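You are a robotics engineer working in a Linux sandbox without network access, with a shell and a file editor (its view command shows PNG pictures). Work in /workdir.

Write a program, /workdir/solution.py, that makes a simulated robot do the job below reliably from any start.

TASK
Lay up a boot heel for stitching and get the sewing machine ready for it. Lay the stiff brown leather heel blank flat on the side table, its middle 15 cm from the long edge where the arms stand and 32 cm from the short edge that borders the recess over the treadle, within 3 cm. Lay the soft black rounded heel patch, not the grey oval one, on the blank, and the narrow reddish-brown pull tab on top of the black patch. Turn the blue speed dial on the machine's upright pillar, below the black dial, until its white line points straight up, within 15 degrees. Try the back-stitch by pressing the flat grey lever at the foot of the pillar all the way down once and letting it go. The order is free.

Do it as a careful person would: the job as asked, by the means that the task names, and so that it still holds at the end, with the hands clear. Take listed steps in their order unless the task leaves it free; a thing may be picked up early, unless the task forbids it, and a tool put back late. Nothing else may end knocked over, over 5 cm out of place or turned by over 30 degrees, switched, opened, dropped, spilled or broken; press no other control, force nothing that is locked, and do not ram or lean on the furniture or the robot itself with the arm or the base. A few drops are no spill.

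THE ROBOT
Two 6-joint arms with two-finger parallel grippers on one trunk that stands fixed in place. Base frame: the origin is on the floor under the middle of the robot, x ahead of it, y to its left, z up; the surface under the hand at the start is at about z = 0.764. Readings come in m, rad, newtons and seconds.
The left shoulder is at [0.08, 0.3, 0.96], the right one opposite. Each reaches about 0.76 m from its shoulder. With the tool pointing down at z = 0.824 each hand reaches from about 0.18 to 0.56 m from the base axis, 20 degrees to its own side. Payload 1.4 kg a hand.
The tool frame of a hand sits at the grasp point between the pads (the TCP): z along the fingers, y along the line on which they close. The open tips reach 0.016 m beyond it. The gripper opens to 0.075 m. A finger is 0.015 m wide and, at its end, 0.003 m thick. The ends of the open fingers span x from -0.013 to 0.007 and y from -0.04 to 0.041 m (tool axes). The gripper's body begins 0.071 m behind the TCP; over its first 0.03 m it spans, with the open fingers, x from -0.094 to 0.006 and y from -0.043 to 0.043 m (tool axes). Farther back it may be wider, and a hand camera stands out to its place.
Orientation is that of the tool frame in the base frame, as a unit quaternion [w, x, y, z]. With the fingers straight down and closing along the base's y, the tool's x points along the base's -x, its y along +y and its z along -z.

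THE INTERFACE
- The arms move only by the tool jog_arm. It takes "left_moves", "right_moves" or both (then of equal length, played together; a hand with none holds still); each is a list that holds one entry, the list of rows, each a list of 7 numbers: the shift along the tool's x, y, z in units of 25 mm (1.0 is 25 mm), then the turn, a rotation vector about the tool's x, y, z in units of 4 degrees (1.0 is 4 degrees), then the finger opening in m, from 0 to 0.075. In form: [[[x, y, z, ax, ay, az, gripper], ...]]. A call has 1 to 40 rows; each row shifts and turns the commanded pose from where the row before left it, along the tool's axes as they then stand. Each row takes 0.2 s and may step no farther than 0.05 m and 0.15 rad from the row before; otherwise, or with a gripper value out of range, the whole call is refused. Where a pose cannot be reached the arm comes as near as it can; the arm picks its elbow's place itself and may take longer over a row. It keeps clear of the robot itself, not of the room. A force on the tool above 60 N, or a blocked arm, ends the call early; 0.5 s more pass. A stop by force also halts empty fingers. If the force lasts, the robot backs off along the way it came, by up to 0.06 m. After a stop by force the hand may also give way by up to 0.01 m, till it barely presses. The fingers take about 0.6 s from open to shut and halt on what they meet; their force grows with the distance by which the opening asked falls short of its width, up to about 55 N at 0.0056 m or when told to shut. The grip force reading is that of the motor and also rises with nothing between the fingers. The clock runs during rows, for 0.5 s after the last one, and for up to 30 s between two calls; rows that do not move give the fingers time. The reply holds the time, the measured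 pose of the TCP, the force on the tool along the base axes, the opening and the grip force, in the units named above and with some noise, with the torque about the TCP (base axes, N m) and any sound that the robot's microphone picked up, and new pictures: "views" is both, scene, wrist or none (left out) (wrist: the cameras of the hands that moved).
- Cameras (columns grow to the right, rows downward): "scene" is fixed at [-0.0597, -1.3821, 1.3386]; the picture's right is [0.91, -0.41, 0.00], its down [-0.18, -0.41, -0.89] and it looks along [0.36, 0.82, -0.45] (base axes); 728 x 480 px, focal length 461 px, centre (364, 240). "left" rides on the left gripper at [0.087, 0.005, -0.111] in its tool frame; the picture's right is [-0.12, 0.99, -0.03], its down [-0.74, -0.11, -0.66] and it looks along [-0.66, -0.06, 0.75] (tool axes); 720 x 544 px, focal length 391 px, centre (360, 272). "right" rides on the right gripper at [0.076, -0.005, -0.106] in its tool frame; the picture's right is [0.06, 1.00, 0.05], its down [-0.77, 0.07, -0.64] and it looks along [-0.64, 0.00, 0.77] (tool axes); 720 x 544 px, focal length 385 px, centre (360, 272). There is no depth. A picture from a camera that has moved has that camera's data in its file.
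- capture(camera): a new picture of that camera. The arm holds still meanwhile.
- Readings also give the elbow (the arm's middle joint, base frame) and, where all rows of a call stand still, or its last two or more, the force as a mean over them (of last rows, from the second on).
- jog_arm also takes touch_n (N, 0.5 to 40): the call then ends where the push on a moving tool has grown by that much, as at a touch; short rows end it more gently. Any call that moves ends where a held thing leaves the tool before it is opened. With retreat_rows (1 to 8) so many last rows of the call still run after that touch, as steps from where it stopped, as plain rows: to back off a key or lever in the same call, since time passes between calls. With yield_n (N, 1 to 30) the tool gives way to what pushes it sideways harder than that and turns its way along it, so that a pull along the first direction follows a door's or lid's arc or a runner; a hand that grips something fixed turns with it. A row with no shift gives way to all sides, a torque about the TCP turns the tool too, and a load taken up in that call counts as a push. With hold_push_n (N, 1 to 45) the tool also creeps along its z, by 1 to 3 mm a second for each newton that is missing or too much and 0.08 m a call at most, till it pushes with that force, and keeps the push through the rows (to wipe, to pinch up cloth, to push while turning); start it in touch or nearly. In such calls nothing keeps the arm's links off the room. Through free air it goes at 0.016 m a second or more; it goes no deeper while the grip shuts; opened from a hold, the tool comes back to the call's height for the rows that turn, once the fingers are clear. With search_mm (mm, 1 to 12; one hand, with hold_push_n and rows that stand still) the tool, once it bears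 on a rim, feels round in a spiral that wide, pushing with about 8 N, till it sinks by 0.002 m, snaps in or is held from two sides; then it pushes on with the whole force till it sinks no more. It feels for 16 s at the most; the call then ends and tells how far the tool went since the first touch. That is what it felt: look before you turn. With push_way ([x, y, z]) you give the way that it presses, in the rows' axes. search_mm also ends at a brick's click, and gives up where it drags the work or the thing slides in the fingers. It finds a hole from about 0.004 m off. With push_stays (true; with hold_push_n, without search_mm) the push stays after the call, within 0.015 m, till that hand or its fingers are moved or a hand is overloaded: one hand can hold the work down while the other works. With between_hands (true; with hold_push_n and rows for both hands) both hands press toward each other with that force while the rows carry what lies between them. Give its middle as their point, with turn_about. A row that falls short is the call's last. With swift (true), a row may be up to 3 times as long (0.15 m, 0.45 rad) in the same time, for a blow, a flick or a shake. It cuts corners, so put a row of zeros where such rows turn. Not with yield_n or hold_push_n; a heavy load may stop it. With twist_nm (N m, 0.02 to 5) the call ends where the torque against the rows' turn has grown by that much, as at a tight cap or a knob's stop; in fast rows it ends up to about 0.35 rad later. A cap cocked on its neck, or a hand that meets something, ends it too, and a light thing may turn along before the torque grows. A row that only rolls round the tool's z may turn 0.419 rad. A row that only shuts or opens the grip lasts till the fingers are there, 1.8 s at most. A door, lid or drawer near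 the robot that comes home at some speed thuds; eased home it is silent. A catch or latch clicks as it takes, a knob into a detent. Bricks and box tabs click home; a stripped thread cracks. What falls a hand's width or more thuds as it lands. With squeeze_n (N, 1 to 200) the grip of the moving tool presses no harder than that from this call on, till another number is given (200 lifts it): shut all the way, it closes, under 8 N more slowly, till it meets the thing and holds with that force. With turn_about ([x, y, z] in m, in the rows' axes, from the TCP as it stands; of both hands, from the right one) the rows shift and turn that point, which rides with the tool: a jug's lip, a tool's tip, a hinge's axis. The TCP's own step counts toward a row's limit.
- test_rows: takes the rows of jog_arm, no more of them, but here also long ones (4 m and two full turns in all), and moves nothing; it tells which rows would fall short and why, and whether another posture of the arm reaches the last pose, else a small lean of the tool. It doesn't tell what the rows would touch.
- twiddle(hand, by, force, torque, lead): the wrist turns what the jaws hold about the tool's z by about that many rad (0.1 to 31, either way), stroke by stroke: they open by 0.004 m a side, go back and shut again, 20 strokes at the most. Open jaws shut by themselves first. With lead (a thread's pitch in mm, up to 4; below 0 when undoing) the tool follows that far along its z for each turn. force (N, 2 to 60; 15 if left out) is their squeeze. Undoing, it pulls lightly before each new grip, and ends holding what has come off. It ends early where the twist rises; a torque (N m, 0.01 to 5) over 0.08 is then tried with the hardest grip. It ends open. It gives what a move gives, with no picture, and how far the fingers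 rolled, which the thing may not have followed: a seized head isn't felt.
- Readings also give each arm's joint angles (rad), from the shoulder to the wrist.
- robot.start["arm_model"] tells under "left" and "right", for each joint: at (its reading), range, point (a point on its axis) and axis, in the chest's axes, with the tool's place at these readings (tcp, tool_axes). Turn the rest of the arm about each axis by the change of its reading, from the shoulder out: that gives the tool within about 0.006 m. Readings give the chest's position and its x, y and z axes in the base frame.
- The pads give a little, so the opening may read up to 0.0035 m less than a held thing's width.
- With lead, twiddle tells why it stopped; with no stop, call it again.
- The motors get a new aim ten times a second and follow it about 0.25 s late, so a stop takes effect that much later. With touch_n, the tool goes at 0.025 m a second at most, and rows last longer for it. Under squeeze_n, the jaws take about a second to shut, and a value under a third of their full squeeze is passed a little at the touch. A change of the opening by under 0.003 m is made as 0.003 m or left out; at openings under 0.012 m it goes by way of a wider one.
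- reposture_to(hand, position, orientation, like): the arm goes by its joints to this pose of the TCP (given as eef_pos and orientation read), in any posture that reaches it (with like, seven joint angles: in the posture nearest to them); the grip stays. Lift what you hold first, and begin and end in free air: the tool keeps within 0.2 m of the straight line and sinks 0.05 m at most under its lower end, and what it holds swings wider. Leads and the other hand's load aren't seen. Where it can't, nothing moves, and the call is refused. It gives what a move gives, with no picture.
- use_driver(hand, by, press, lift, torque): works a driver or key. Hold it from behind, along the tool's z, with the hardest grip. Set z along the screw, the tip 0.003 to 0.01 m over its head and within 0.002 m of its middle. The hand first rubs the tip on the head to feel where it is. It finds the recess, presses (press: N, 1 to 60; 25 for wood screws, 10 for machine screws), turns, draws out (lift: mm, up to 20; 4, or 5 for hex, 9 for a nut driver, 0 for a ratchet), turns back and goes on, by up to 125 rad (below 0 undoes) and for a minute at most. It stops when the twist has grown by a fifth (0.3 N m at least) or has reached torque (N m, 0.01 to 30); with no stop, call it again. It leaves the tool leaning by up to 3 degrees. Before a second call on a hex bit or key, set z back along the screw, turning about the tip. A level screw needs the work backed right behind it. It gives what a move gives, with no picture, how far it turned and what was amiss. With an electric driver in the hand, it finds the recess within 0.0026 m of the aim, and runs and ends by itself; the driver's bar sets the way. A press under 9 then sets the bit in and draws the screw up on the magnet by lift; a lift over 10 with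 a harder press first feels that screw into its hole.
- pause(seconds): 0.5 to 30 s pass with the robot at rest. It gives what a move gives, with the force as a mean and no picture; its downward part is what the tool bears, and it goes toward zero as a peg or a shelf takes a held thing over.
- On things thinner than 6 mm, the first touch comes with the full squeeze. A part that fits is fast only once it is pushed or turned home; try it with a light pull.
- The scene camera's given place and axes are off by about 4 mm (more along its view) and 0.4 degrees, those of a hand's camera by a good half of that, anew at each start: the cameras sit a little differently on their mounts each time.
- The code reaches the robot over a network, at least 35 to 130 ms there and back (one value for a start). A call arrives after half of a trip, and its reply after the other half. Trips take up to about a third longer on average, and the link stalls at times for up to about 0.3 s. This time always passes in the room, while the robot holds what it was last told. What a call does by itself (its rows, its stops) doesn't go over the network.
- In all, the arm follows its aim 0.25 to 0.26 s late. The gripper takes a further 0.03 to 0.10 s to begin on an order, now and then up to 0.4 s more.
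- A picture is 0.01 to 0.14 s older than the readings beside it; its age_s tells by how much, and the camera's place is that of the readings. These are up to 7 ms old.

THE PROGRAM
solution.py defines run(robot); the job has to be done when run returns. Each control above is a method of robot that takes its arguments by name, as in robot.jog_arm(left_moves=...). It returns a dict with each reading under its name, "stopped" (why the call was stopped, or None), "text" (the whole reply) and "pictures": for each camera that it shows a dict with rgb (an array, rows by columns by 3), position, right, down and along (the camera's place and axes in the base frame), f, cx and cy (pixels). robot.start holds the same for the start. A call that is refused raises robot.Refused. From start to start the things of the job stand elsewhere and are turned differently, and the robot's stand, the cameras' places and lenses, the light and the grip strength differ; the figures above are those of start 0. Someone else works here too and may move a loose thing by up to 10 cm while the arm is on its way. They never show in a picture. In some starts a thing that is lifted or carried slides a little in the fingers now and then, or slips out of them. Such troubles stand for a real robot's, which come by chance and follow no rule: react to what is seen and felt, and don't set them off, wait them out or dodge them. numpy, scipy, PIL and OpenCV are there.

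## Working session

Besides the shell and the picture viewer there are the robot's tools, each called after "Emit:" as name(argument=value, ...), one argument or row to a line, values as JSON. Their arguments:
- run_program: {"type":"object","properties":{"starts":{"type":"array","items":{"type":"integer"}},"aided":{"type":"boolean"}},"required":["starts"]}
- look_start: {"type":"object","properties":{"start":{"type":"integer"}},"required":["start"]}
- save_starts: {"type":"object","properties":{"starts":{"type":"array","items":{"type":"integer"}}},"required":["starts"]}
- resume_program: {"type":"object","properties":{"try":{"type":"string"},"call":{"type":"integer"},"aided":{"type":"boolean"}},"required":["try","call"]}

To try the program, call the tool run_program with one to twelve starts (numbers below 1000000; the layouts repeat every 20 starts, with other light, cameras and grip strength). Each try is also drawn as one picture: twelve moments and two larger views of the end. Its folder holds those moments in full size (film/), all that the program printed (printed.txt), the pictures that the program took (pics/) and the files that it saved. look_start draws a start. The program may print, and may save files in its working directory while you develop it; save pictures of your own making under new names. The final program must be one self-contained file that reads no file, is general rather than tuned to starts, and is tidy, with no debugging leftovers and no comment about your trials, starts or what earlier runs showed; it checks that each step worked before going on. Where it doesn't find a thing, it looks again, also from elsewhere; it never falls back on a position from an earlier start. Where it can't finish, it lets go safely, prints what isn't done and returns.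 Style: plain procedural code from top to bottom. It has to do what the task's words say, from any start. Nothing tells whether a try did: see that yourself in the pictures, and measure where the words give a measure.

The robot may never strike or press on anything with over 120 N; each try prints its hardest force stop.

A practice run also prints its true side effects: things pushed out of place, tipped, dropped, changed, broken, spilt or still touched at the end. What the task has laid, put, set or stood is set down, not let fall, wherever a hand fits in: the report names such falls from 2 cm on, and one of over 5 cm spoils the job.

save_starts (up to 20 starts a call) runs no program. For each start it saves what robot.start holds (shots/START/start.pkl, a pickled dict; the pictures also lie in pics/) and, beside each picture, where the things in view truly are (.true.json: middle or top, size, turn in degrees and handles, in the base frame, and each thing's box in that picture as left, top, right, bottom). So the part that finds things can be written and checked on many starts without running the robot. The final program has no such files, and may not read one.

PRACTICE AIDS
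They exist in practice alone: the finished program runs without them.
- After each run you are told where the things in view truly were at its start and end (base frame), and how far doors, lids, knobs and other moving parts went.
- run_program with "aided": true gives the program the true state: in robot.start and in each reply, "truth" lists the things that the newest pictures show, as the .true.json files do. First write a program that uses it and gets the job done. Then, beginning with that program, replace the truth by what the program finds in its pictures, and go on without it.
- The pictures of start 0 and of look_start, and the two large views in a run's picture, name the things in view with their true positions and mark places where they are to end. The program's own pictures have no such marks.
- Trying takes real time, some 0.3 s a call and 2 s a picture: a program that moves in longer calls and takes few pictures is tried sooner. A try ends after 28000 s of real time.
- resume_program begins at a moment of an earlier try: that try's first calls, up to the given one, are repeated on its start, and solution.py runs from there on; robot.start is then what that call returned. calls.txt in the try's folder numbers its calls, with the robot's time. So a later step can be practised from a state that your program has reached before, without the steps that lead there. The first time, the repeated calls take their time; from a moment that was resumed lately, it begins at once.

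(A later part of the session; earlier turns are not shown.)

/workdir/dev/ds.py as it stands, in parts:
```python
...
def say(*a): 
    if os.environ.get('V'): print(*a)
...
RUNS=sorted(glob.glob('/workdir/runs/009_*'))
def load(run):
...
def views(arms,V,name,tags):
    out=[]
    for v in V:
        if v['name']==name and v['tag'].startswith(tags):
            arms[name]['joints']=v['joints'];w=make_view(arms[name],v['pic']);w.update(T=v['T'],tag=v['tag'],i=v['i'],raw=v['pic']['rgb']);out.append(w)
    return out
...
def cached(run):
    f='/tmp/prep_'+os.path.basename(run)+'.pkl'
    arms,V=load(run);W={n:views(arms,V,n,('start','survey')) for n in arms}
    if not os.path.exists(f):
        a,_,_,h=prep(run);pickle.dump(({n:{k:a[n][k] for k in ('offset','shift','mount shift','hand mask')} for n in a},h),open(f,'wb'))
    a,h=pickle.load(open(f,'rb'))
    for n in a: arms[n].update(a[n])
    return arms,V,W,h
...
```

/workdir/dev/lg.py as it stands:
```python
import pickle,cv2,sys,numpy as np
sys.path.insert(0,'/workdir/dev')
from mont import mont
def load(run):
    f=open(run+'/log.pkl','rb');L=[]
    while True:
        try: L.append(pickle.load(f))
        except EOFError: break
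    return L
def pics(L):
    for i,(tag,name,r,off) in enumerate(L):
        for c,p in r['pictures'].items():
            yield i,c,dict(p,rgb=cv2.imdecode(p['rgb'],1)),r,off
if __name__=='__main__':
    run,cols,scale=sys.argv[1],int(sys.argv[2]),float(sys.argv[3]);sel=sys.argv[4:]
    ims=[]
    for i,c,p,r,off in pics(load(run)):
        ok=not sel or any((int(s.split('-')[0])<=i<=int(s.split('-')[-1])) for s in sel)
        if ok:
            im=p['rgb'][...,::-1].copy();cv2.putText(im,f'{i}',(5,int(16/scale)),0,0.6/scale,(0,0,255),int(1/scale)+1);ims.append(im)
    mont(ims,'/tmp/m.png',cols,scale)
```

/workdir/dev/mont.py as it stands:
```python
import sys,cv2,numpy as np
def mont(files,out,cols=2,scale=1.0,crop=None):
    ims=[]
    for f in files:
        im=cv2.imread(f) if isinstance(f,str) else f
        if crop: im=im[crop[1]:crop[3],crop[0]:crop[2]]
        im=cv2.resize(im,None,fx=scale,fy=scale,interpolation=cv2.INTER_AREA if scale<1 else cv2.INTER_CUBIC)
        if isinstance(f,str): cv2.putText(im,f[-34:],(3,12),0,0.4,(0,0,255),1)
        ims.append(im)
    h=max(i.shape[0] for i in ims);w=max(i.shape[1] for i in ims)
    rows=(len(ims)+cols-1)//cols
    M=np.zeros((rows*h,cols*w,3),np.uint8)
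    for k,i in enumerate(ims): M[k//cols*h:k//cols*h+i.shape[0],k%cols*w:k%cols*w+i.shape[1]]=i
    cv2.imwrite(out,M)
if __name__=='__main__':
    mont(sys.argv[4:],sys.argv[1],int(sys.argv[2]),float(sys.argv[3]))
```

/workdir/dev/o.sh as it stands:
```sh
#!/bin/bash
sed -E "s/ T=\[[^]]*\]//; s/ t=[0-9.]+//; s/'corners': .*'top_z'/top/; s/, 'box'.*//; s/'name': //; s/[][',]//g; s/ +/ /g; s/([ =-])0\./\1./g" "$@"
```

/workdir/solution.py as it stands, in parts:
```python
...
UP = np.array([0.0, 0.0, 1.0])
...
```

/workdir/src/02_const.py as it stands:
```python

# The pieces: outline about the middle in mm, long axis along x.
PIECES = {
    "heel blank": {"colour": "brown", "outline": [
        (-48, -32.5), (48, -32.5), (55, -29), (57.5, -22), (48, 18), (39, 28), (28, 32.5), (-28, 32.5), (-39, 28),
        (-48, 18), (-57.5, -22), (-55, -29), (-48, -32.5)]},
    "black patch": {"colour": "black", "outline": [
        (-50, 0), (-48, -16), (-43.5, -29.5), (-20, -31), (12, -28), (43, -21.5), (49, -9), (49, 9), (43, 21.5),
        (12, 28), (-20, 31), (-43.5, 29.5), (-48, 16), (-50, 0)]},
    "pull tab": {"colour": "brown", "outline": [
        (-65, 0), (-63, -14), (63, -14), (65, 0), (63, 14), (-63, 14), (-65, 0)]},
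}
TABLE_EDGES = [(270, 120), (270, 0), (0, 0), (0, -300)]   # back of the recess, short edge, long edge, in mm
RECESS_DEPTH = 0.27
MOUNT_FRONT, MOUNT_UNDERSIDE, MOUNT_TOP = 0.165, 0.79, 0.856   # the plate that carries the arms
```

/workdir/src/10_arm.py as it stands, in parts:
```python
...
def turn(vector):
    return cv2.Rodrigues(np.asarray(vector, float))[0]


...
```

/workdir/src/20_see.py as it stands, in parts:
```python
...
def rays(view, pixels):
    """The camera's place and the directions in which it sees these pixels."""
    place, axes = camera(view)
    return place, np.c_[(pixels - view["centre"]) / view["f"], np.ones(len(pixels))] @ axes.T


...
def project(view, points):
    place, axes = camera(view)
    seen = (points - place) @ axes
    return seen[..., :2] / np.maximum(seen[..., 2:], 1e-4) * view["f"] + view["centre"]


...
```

View /tmp/m.png

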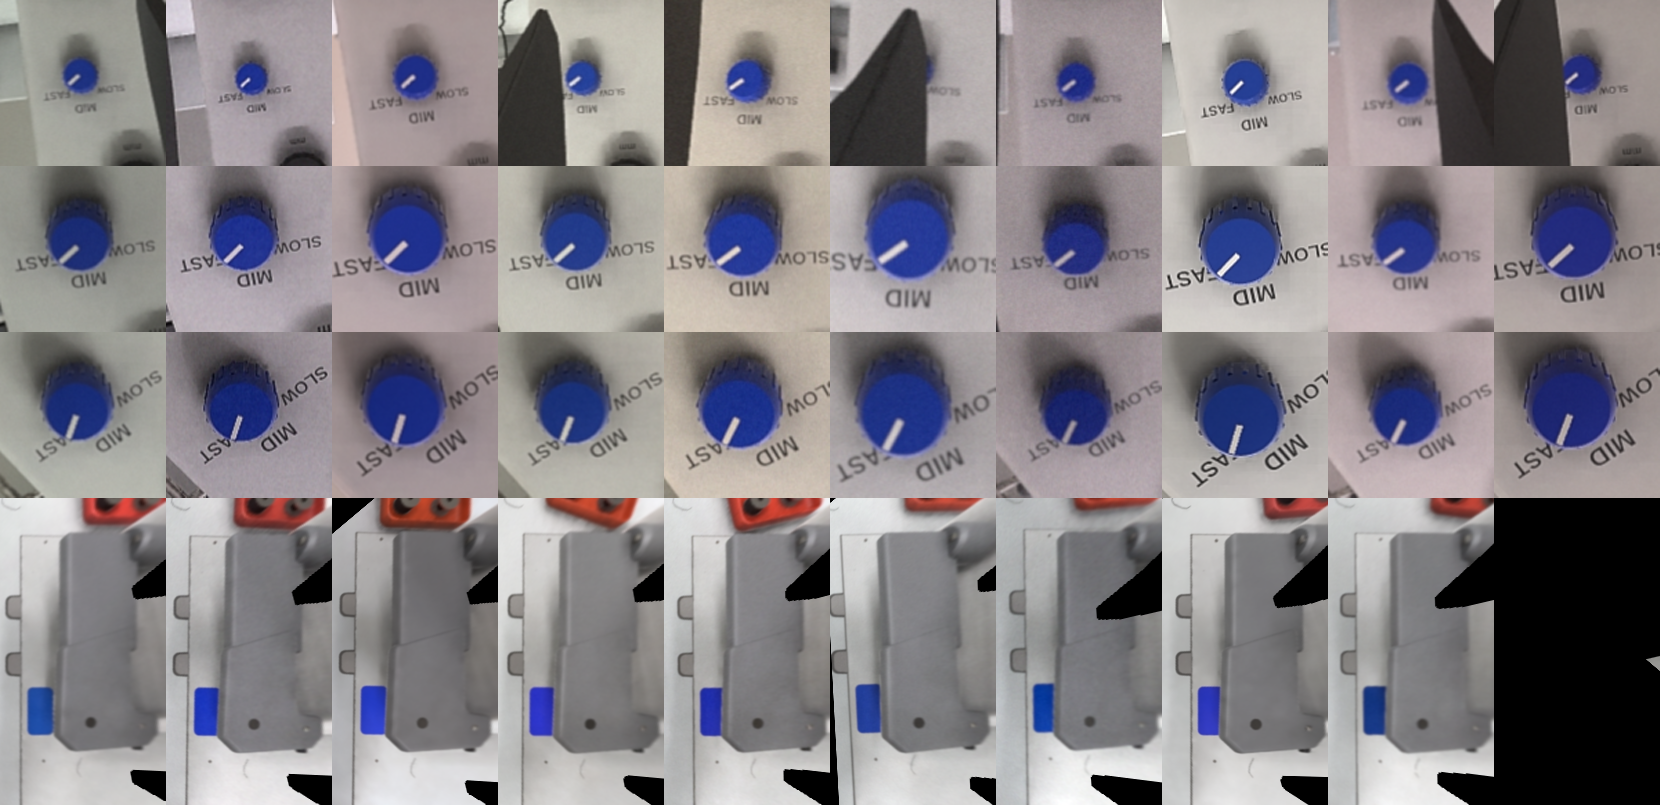

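```bash
cd /workdir && cat > src/24_machine.py <<'E'


# ---------------------------------------------------------------- finding the dial and the lever

def find_dial(view, table):
    """Middle of the blue dial's face and its white line's angle (clockwise from straight up), or None."""
    frame = turn(UP * table["yaw"])
    angles = np.linspace(0, 2 * np.pi, 48, endpoint=False)
    circle = np.stack([np.cos(angles), np.sin(angles)])
    body = np.vstack([np.c_[np.full(48, depth), radius * circle.T] for depth, radius in DIAL_SHAPE]) @ frame.T
    red, _, blue = cv2.split(view["rgb"])
    for line in cv2.findContours(np.uint8(blue > 1.5 * red + 0.02), cv2.RETR_EXTERNAL, cv2.CHAIN_APPROX_NONE)[0]:
        line = line[:, 0]
        if len(line) < 50 or view["arm"]["hand mask"][line[:, 1], line[:, 0]].any():
            continue
        middle, radius = cv2.minEnclosingCircle(line)
        place, ways = rays(view, np.array([middle]))
        extents = (line @ circle).max(0)
        fit = least_squares(lambda face: (project(view, face + body) @ circle).max(0) - extents,
                            place + ways[0] * view["f"] * DIAL_SHAPE[-1][1] / radius)
        face = fit.x
        x, y, z = (face - np.r_[table["corner"], table["height"]]) @ frame
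        if np.std(fit.fun) > 0.06 * radius or not (0.33 < x < 0.53 and abs(y) < 0.1 and 0.11 < z < 0.24):
            continue
        spots = np.mgrid[-0.01:0.0101:0.00025, -0.01:0.0101:0.00025].reshape(2, -1).T
        spots = spots[np.linalg.norm(spots, axis=1) < 0.8 * DIAL_SHAPE[0][1]]
        pixels = project(view, face + spots @ [UP, -frame[:, 1]])
        white = ndimage.map_coordinates(red, pixels.T[::-1], order=1)
        if white.max() < 1.8 * np.median(white):
            continue
        stroke = spots[white > (white.max() + np.median(white)) / 2]
        way = np.linalg.eigh(np.cov(stroke.T))[1][:, 1]
        way = way * np.sign(way @ stroke.mean(0)) + stroke.mean(0) / np.linalg.norm(stroke.mean(0))
        say('dial', np.array([x, y, z]) * 1000, 'fit %.3f' % (np.std(fit.fun) / radius), 'angle %.1f' % np.degrees(np.arctan2(way[1], way[0])), 'centroid %.1f' % np.degrees(np.arctan2(*stroke.mean(0)[::-1])))  #DBG
        return face, np.arctan2(way[1], way[0])
    return None


def find_lever(view, around):
    """The dark round mark on the free end of the grey lever, sought on the level of a point, or None."""
    cell = 0.0005
    steps = np.arange(-0.05, 0.05, cell)
    points = around + np.dstack(np.meshgrid(steps, steps, 0))
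    light = np.where(view["arm"]["hand mask"], np.nan, view["rgb"].mean(2))
    plan = cv2.remap(np.float32(light), np.float32(project(view, points)), None, cv2.INTER_LINEAR, borderValue=np.nan)
    radii = np.hypot(*np.mgrid[-18:19, -18:19]) * cell
    ring = cv2.erode(np.nan_to_num(plan), np.uint8((radii > 0.0075) & (radii < 0.009)))
    spot = cv2.dilate(np.nan_to_num(plan, nan=1.0), np.uint8(radii < 0.0025))
    contrast = ring / spot
    say('lever contrast %.2f' % contrast.max(), (points.reshape(-1, 3)[contrast.argmax()] - around) * 1000)  #DBG
    return points.reshape(-1, 3)[contrast.argmax()] if contrast.max() > 1.25 else None
E
cat >> src/02_const.py <<'E'
DIAL_SHAPE = [(0.0, 0.0112), (0.014, 0.013)]                   # depth behind the face and radius
E
cat dev/e4.py dev/e5.py; cat > /tmp/a.py <<'E'
os_=__import__('os');exec(open('/workdir/dev/ds.py').read())
D=[]
for run in RUNS:
    arms,V,W,h=cached(run);o,y,R=frame(V);table=dict(height=h,yaw=y,corner=(o+R@[-.425,.015,0])[:2]);out=[];obs=[]
    for w in [W['left'][6]]+views(arms,V,'left',('dial',)):
        r=find_dial(w,table)
        out.append('-' if r is None else '%s %.0f'%(((r[0]-o)@R*1000-[0,10.5,175]).round(),np.degrees(r[1])))
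        if r is not None and w['tag']=='dial':
            red,_,blue=cv2.split(w['rgb']);u=project(w,r[0])
            obs.append((w,min([l[:,0] for l in cv2.findContours(np.uint8(blue>1.5*red+.02),0,1)[0] if len(l)>50],key=lambda l:np.linalg.norm(l.mean(0)-u))))
    for w in views(arms,V,'left',('lever',)):
        p=find_lever(w,o+R@[-.04,.13,.082]);out.append('L-' if p is None else 'L%s'%((p-o)@R*1000).round()[:2])
    print(run[-3:],*out);D.append((o,R,obs))
a=np.linspace(0,2*np.pi,48,endpoint=False);circle=np.stack([np.cos(a),np.sin(a)])
def F(x):
    r=[]
    for k,(o,R,obs) in enumerate(D):
        body=(np.vstack([np.c_[np.full(48,d),q*circle.T] for d,q in ((0,x[0]),(x[1],x[2]))])+x[3:6]+x[6+3*k:9+3*k])@R.T/1000+o
        r+=[((project(w,body)@circle).max(0)-(l@circle).max(0))*.3 for w,l in obs]
    return np.concatenate(r+[x[6:]/3])
s=least_squares(F,np.r_[11,14,13,0,10,175,np.zeros(30)]);print(s.x[:6],s.fun.std()/.3)
E
python3 /tmp/a.py
```

```text
def snap(arm,name=None):
    r=arm['robot'].capture(camera=arm['name']);note(arm,r,'snap')
    if name: tell(name)
    return r
def run(robot):
    note(None,robot.start,'start')
    A=make_arm(robot,'right');L=make_arm(robot,'left')
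    A['offset']=np.radians([ 0.07,0.02,0.49,-0.1,0.49,-1.2])
    B=truth('blank');b=np.array(B['centre']);k=np.array(truth('black heel')['centre']);t=np.array(truth('pull tab')['centre'])
    z=B['foot_top_z'][0];yaw=np.radians(B['yaw']);o=np.array(truth('reverse')['pivot'])
    def at(p,dz): return np.array([p[0],p[1],z+dz])
    def mv(tag,arm,p,R,**kw): move(arm,p,R,**kw);show(tag,arm,p,R)
    say(robot.test_rows(right_moves=[[[1,0,0,0,0,0,0.075]]])['text'])
    for name,c,g in(('black heel',k,0.075),('pull tab',t,0.045)):
        R=next(aim(yaw+np.radians(dy),np.radians(l)) for l in range(0,40,5) for dy in (0,5,10,15) if solve(A,at(c,0.07),aim(yaw+np.radians(dy),np.radians(l))) is not None)
        say(np.degrees(Rotation.from_matrix(R).as_euler('ZYZ')))
        mv('hover',A,at(c,0.06),R);fingers(A,g)
        mv('low',A,at(c,0.035),R,step=0.008,within=0.0015);r=snap(A)
        mv('down',A,at(c,0.022),R,step=0.004)
        mv('down',A,at(c,0.013),R,step=0.003)
        p=np.r_[c[:2],tool(A)[0][2]];q=solve(A,p,R)
        bear(A,q,-6*UP,rest=2);show('bear',A,p,R);snap(A,name)
        fingers(A,0,20);show('grip',A,p,R);snap(A,name)
        bear(A,q,0*UP)
        mv('lift',A,at(c,0.07),R,step=0.008);snap(A,name)
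        mv('carry',A,at(b,0.07),R,step=0.02);snap(A,name)
        mv('set',A,at(b,0.04),R,step=0.008);snap(A,name)
        mv('set',A,at(b,0.027),R,step=0.004,within=0.0015);snap(A,name)
        fingers(A,g/2);snap(A,name)
        fingers(A,g);show('open',A);snap(A,name)
        mv('up',A,at(b,0.08),R,step=0.008)
        mv('look',A,at(b,0.10)-[0.05,0,0],aim(yaw,0));snap(A,name);tell('blank')
    say(r.keys(),r['text'])
    p,R=np.array([0.33,-0.4,0.92]),aim(0,0);q=Rotation.from_matrix(R).as_quat()
    r=robot.reposture_to(hand='right',position=p.tolist(),orientation=[q[3],*q[:3]]);take_reply(A,r);say(r['right_eef_pos'],r['time'])
    T=turn(UP*yaw);d=np.array(truth('speed dial')['centre']);hd=np.array(truth('reverse')['handles'][0])
    mv('v',L,d+T@[-0.16,0.05,0.0],aim(yaw,0.5));snap(L)
    mv('v',L,d+T@[-0.12,0.0,0.0],aim(yaw,0.9));snap(L)
    mv('v',L,d+T@[-0.05,0.0,0.0],aim(yaw,1.57),within=0.0015);snap(L)
    mv('v',L,d+T@[-0.12,0.0,0.0],aim(yaw,0.9))
    mv('v',L,hd+T@[-0.08,-0.03,0.10],aim(yaw,0.3));snap(L)
    R=aim(yaw,0.7)
    mv('v',L,hd+T@[-0.05,0.0,0.07],R);snap(L)
    fingers(L,0.0,20)
    mv('v',L,hd+T@[-0.012,0.0,0.035],R,within=0.0015);snap(L)
    note(L,robot.capture(camera='scene'))
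def snap(arm,name=None):
    r=arm['robot'].capture(camera=arm['name']);note(arm,r,'snap')
    if name: tell(name)
    return r
def run(robot):
    note(None,robot.start,'start')
    L=make_arm(robot,'left');L['opening']=0.0
    L['offset']=np.radians([.16,.04,.14,3.5,1.2,3.1])
    yaw=np.radians(6);T=turn(UP*yaw);o=np.array([0.6,0.227,0.768])
    def mv(tag,arm,p,R,**kw): move(arm,p,R,**kw);show(tag,arm,p,R)
    R=aim(yaw,0.6);p=o+T@[-0.043,0.135,0.082]-R@[0,0,0.016]
    mv('over',L,p+0.015*UP,R);snap(L,'reverse')
    mv('touch',L,p-0.003*UP,R,step=0.003);snap(L,'reverse')
    for F in (4,6,8,10,12,14,16,19,22,26):
        p[2]=tool(L)[0][2]-0.003
        bear(L,solve(L,p,R),-F*UP,rest=2);show(f'F{F}',L,p,R);snap(L,'reverse')
    bear(L,solve(L,p,R),-8*UP)
    mv('up',L,p+0.06*UP,R,step=0.008);snap(L,'reverse')
    d=o+T@[0,0.0105,0.175]
    mv('v',L,d+T@[-0.12,0.05,0.0],aim(yaw,0.9));fingers(L,0.05)
    R=aim(yaw,1.45);ax=T[:,0]
    mv('v',L,d+T@[-0.06,0.0,0.0],R);snap(L)
    R1=turn(ax*0.48)@R
    mv('v',L,d+T@[-0.03,0.0,0.0],R1);snap(L)
    mv('in',L,d+T@[-0.003,0.0,0.0],R1,step=0.006);snap(L,'speed')
    fingers(L,0,20);show('grip',L);snap(L,'speed')
    mv('turn',L,d+T@[-0.003,0.0,0.0],turn(-ax*0.48)@R,step=0.008);snap(L,'speed')
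    fingers(L,0.05);snap(L,'speed')
    mv('out',L,d+T@[-0.06,0.0,0.0],turn(-ax*0.48)@R,step=0.01);snap(L,'speed')
101 [ 7. -2. -7.] 50 [ 6.  1. -3.] 56 [ 3. -1. -3.] 54 [ 5. -1. -2.] 54 [ 2.  1. -3.] 53 L[-43. 138.] L[-42. 139.]
103 [-0.  2. -4.] 52 [ 4.  2. -2.] 57 [ 3. -2. -3.] 53 [ 3. -1. -3.] 54 [ 4.  1. -4.] 53 L[-44. 139.] L[-42. 139.]
104 [-1.  1. -4.] 54 [ 2.  1. -3.] 58 [ 6. -2. -2.] 56 [ 7. -3. -2.] 56 [ 4.  1. -3.] 57 L[-45. 138.] L[-43. 138.]
108 - [ 5. -1. -2.] 57 [ 5. -2. -2.] 55 [ 8. -3. -1.] 55 [ 5.  1. -3.] 53 L[-44. 139.] L[-42. 139.]
112 [ 7. -2. -3.] 55 [ 4. -3. -1.] 56 [ 3. -2. -1.] 55 [ 4. -2. -1.] 55 [ 5.  0. -1.] 55 L[-41. 139.] L[-40. 139.]
113 - [-0. -4. -1.] 59 [ 0. -1. -3.] 58 [ 2. -2. -1.] 57 [ 2. -0. -4.] 57 L[-45. 138.] L[-42. 139.]
115 [ 5. -2. -2.] 52 [ 3.  0. -1.] 56 [ 4. -2. -0.] 54 [ 8. -3.  2.] 54 [ 6.  1. -0.] 53 L[-41. 137.] L[-41. 138.]
116 [ 4. -1. -2.] 53 [2. 2. 0.] 58 [ 7. -2.  2.] 56 [ 6. -3.  1.] 54 [ 4.  1. -0.] 53 L[-40. 139.] L[-39. 139.]
117 - [ 6.  0. -1.] 57 [ 6. -2. -0.] 54 [10. -4.  2.] 57 [ 6.  1. -0.] 53 L[-42. 139.] L[-40. 138.]
119 - [ 1.  0. -2.] 55 [ 4. -1. -2.] 54 [ 6. -1. -1.] 55 [ 3.  2. -2.] 54 L- L[-42. 139.]
[ 12.18  10.62  12.24   2.89  10.12 171.82] 1.7909790364590727
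```

```bash
cd /workdir && sed -i 's/^DIAL_SHAPE.*/DIAL_SHAPE = [(0.0, 0.012), (0.012, 0.0125)]   # depth behind the face, and radius there/' src/02_const.py && dev/o.sh runs/007_start2/out.txt | sed -n 2,64p | cut -c1-130; python3 dev/lg.py runs/007_start2 6 0.38 3-52
```

```text
 6. 150. .
#1 hover p=.5257 .0528 .8276 dp=-.3 -.2 -.4 dr=-.2 .3 -.1 F=-11. -9.6 -.7 gap=.0749 gf=.0
#3 trim p=.5235 .0507 .7961 dp=-2.5 -2.3 -6.9 dr= .2 .5 -.2 F=1.7 1.3 .1 gap=.0749 gf=.0
#4 trim p=.5263 .0531 .805 dp=.3 .1 2. dr=-. .1 -.1 F=-13.1 -10.3 .9 gap=.0749 gf=.0
#5 trim p=.5232 .052 .7977 dp=-2.8 -1. -5.3 dr= .2 .5 -.3 F=12.5 9.6 -1.1 gap=.0749 gf=.2
#6 low p=.5263 .0509 .8038 dp= .3 -2.1 .8 dr=.1 .2 .2 F= 6.1 7. -2.5 gap=.0749 gf=.1
 !! 7 None taken
#8 down p=.5251 .053 .7885 dp=-.9 -. -1.5 dr= .2 .3 -.4 F=-1.3 -1.4 1.4 gap=.0749 gf=.0
#9 down p=.5263 .0521 .7872 dp= .3 -.9 6.2 dr=.1 . .2 F=8.6 6.6 4.7 gap=.0749 gf=.0
#10 bear p=.5245 .0524 .7859 dp=-1.5 -.6 -1.2 dr=-.2 .2 .2 F=-2.5 -2.7 4.3 gap=.0749 gf=.0
 !! 11 None taken
 true black heel centre=.526 .053 .769 top_z=.769 lies_open=1.0
#12 grip p=.5231 .0555 .7859 dp=-2.9 2.5 -1.3 dr=-.6 .2 .2 F=.7 .8 5.6 gap=.0086 gf=25.9
 !! 13 None taken
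 true black heel centre=.524 .054 .783 top_z=.796 lies_open=.54
#15 lift p=.5263 .0531 .8396 dp=.3 .1 1.6 dr=-.1 -.1 .1 F=4.2 4.1 1. gap=.0083 gf=26.6
 !! 16 None taken
 true black heel centre=.525 .054 .834 top_z=.848 lies_open=.51
#17 carry p= .3658 -.0712 .8378 dp=-.2 -.2 -.2 dr=-.1 .1 . F= 3.6 3.5 -1.1 gap=.0083 gf=26.8
 !! 18 None taken
 true black heel centre=.367 -.072 .835 top_z=.849 lies_open=.48
#19 set p= .3655 -.0724 .8061 dp=-.5 -1.4 -1.9 dr= .2 .5 -. F=-.3 -.9 1.6 gap=.0083 gf=27.0
 !! 20 None taken
 true black heel centre=.367 -.072 .803 top_z=.817 lies_open=.48
#21 trim p= .3638 -.0718 .7924 dp=-2.2 -.8 -2.6 dr= .2 .6 -.1 F=-1.3 -2.2 1.9 gap=.0083 gf=26.6
#22 trim p= .367 -.0727 .7937 dp= 1. -1.7 -1.3 dr=.2 .1 .2 F= 2.1 2.5 -2.5 gap=.0083 gf=26.2
#23 trim p= .3647 -.0724 .7942 dp=-1.3 -1.4 -.8 dr= .4 .3 -.2 F=-.3 -1.1 -2.9 gap=.0083 gf=26.8
#24 set p= .3654 -.0706 .7946 dp=-.6 .4 -.4 dr=-.1 .2 -.1 F= 2.6 1.8 -1.8 gap=.0083 gf=26.1
 !! 25 None taken
 true black heel centre=.367 -.071 .791 top_z=.805 lies_open=.5
 !! 27 None taken
 true black heel centre=.367 -.071 .79 top_z=.799 lies_open=.86
#28 open p= .3654 -.0705 .7946 F= 2. 1.7 -1.9 gap=.0745 gf=.0
 !! 29 None taken
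 true black heel centre=.368 -.071 .774 top_z=.774 lies_open=1.0
#30 up p= .3683 -.072 .8483 dp= 2.3 -1. .3 dr=.3 . .2 F=-.5 .3 -2.8 gap=.0745 gf=.0
#31 look p= .3151 -.072 .868 dp=-.9 -1. -. dr= .3 .3 -.1 F=-6.9 -4.5 .2 gap=.0745 gf=.0
 !! 32 None taken
 true black heel centre=.368 -.071 .774 top_z=.774 lies_open=1.0
 true blank centre=.366 -.071 .77 yaw=6.0 tilt=0
 6. 165. .
#33 hover p= .5584 -.1574 .8275 dp= .4 -2.4 -.5 dr= . .2 -.3 F=-8.2 -1.8 -1.1 gap=.0745 gf=.0
#35 trim p= .5579 -.1551 .8031 dp=-.1 -.1 .1 dr= .2 .2 -. F=-1.7 -.5 1.7 gap=.0446 gf=.1
#35 low p= .5579 -.1551 .8031 dp=-.1 -.1 .1 dr= .2 .2 -. F=-1.7 -.5 1.7 gap=.0446 gf=.1
 !! 36 None taken
#37 down p= .5569 -.1556 .7886 dp=-1.1 -.6 -1.4 dr=-. .4 .1 F=-7.3 -1.9 .6 gap=.0446 gf=.1
#38 down p= .5562 -.1549 .784 dp=-1.8 .1 3. dr=-. .5 -.1 F=-2.8 -1.6 3.7 gap=.0446 gf=.0
#39 bear p= .5556 -.1551 .7835 dp=-2.4 -.1 -.5 dr= . .7 -.1 F=-1.6 -.6 6.4 gap=.0446 gf=.0
 !! 40 None taken
 true pull tab centre=.558 -.155 .769 top_z=.769 lies_open=1.0
#41 grip p= .5554 -.1538 .783 dp=-2.6 1.2 -1. dr=-.3 .9 .1 F=-2.9 -.8 5.6 gap=.0101 gf=25.0
 !! 42 None taken
 true pull tab centre=.558 -.153 .773 top_z=.78 lies_open=.93
#44 lift p= .557 -.1564 .8336 dp=-1. -1.4 -4.4 dr= .1 .2 -.3 F= 3.9 1.4 -1.6 gap=.0101 gf=25.3
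 !! 45 None taken
 true pull tab centre=.558 -.155 .818 top_z=.828 lies_open=.9
#46 carry p= .3655 -.0705 .8367 dp=-.5 .5 -1.3 dr= .2 .3 -.1 F= 4.7 3.3 -.3 gap=.0101 gf=25.3
 !! 47 None taken
 true pull tab centre=.368 -.071 .82 top_z=.831 lies_open=.85
#48 set p= .3625 -.0732 .8063 dp=-3.5 -2.2 -1.7 dr= . .6 -.1 F=-1.9 -1.2 2.6 gap=.0101 gf=25.5
 !! 49 None taken
 true pull tab centre=.366 -.072 .791 top_z=.801 lies_open=.89
#50 trim p= .3639 -.0719 .7939 dp=-2.1 -.9 -1.1 dr=.2 .5 . F=1.9 2.7 .1 gap=.0101 gf=25.8
```

View /tmp/m.png

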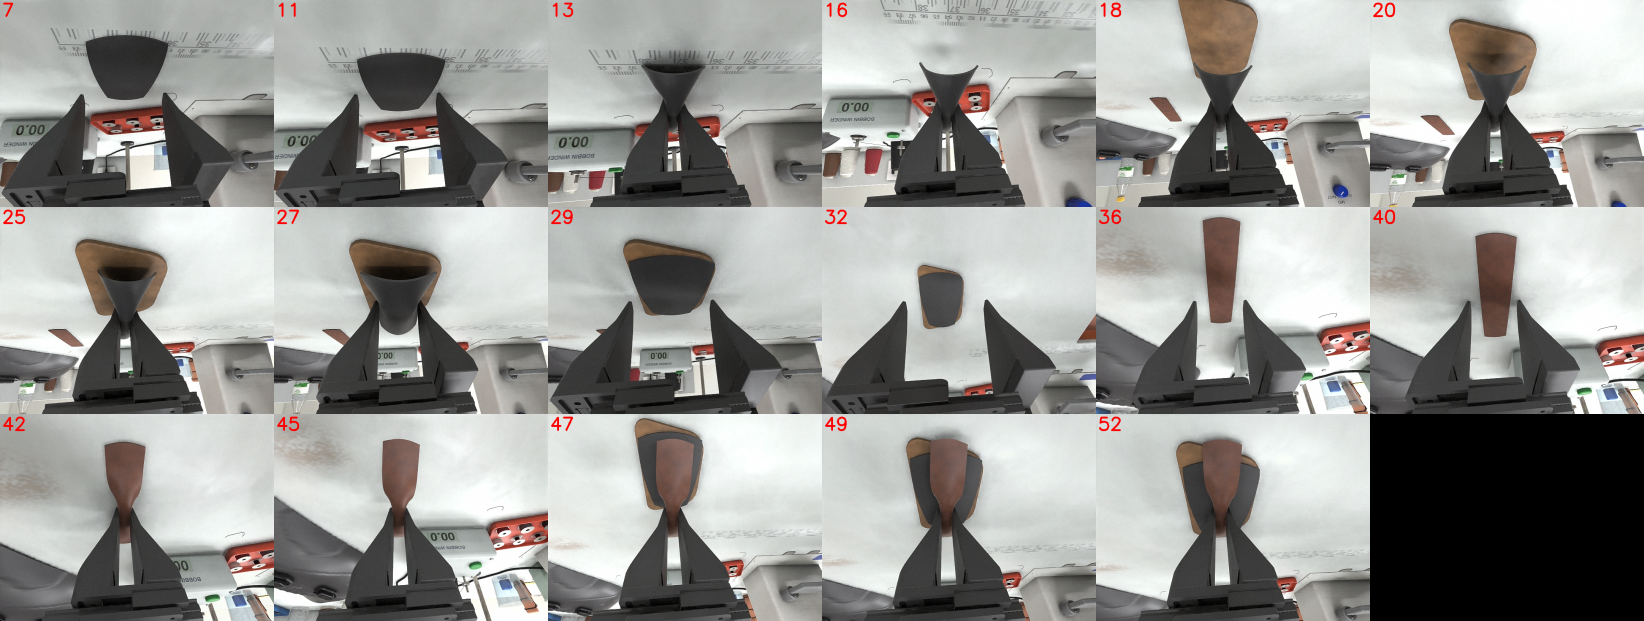

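```bash
cd /workdir && cat > dev/lag.py <<'E'
import glob,pickle,sys,numpy as np
np.set_printoptions(precision=2,suppress=True,linewidth=200)
for run in sorted(glob.glob(sys.argv[1])):
    f=open(run+'/lag.pkl','rb');L=[]
    while True:
        try: L.append(pickle.load(f))
        except EOFError: break
    for n in ('right','left'):
        l=np.array([x[0] for x in L if x[3]==n]);e=np.degrees([x[1] for x in L if x[3]==n])
        if len(l)<5: continue
        p=np.array([np.median(e[l[:,j]>.99,j]) for j in range(6)]);m=np.array([np.median(e[l[:,j]<-.99,j]) for j in range(6)])
        print(run[-3:],n[0],'lag',(m-p)/2,'bias',(m+p)/2,'sd',1.48*np.median(abs(e-np.where(l>0,p,m)),0))
E
python3 dev/lag.py 'runs/009*'
```

```text
101 r lag [0.22 0.64 0.48 0.36 0.32 0.32] bias [-0.09  0.01 -0.12  0.01  0.04  0.05] sd [0.1  0.23 0.2  0.29 0.17 0.15]
101 l lag [0.24 0.62 0.4  0.43 0.32 0.34] bias [ 0.08 -0.23  0.37 -0.02  0.03 -0.1 ] sd [0.11 0.07 0.22 0.31 0.24 0.07]
103 r lag [0.2  0.72 0.4  0.32 0.43 0.42] bias [ 0.09 -0.02 -0.02  0.07  0.01 -0.07] sd [0.05 0.16 0.12 0.18 0.1  0.13]
103 l lag [0.2  0.64 0.39 0.39 0.36 0.31] bias [ 0.04 -0.03  0.08  0.08 -0.1   0.  ] sd [0.09 0.09 0.17 0.14 0.18 0.19]
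104 r lag [0.29 0.59 0.3  0.25 0.36 0.27] bias [ 0.05  0.05 -0.08  0.14  0.06  0.1 ] sd [0.13 0.3  0.3  0.29 0.17 0.09]
104 l lag [0.24 0.64 0.37 0.45 0.35 0.36] bias [ 0.04 -0.06  0.1   0.15 -0.04  0.  ] sd [0.12 0.19 0.22 0.2  0.21 0.21]
108 r lag [0.19 0.82 0.47 0.31 0.33 0.25] bias [ 0.04 -0.12  0.2  -0.05 -0.02 -0.  ] sd [0.09 0.21 0.3  0.15 0.13 0.14]
108 l lag [0.24 0.54 0.42 0.33 0.44 0.19] bias [-0.02  0.02  0.07  0.05  0.13 -0.13] sd [0.08 0.16 0.22 0.4  0.14 0.06]
112 r lag [0.13 0.63 0.36 0.33 0.34 0.27] bias [ 0.07  0.01 -0.08  0.07  0.02  0.01] sd [0.16 0.18 0.45 0.26 0.17 0.18]
112 l lag [0.3  0.54 0.32 0.52 0.43 0.24] bias [ 0.01 -0.02 -0.05  0.26  0.1   0.09] sd [0.11 0.24 0.18 0.31 0.19 0.11]
113 r lag [0.13 0.71 0.32 0.24 0.29 0.27] bias [-0.03 -0.11  0.12  0.03 -0.02  0.03] sd [0.08 0.14 0.37 0.2  0.17 0.17]
113 l lag [0.17 0.62 0.51 0.55 0.38 0.38] bias [-0.1  -0.01  0.11 -0.08  0.03 -0.07] sd [0.1  0.15 0.22 0.22 0.2  0.11]
115 r lag [0.17 0.65 0.37 0.32 0.43 0.32] bias [ 0.02 -0.21  0.26  0.03  0.05 -0.02] sd [0.09 0.2  0.34 0.28 0.15 0.22]
115 l lag [0.19 0.61 0.27 0.44 0.32 0.37] bias [ 0.03  0.05  0.04  0.22  0.09 -0.01] sd [0.04 0.26 0.24 0.14 0.08 0.17]
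116 r lag [0.2  0.61 0.27 0.29 0.26 0.3 ] bias [ 0.05  0.18 -0.01 -0.02  0.   -0.06] sd [0.11 0.14 0.34 0.11 0.07 0.16]
116 l lag [0.21 0.61 0.43 0.36 0.31 0.3 ] bias [ 0.01 -0.13  0.05  0.08 -0.12 -0.04] sd [0.04 0.16 0.12 0.11 0.17 0.17]
117 r lag [0.24 0.71 0.36 0.15 0.28 0.26] bias [ 0.06  0.12 -0.18  0.21 -0.03  0.14] sd [0.25 0.25 0.47 0.33 0.11 0.22]
117 l lag [0.16 0.59 0.36 0.04 0.31 0.37] bias [-0.03  0.14 -0.01  0.03  0.02  0.03] sd [0.04 0.14 0.27 0.18 0.08 0.04]
119 r lag [0.19 0.65 0.4  0.28 0.22 0.36] bias [-0.01 -0.03 -0.   -0.    0.03  0.02] sd [0.13 0.2  0.29 0.22 0.18 0.1 ]
119 l lag [0.18 0.57 0.33 0.33 0.32 0.26] bias [ 0.02 -0.08  0.05  0.13  0.02  0.06] sd [0.06 0.21 0.19 0.1  0.08 0.11]
```

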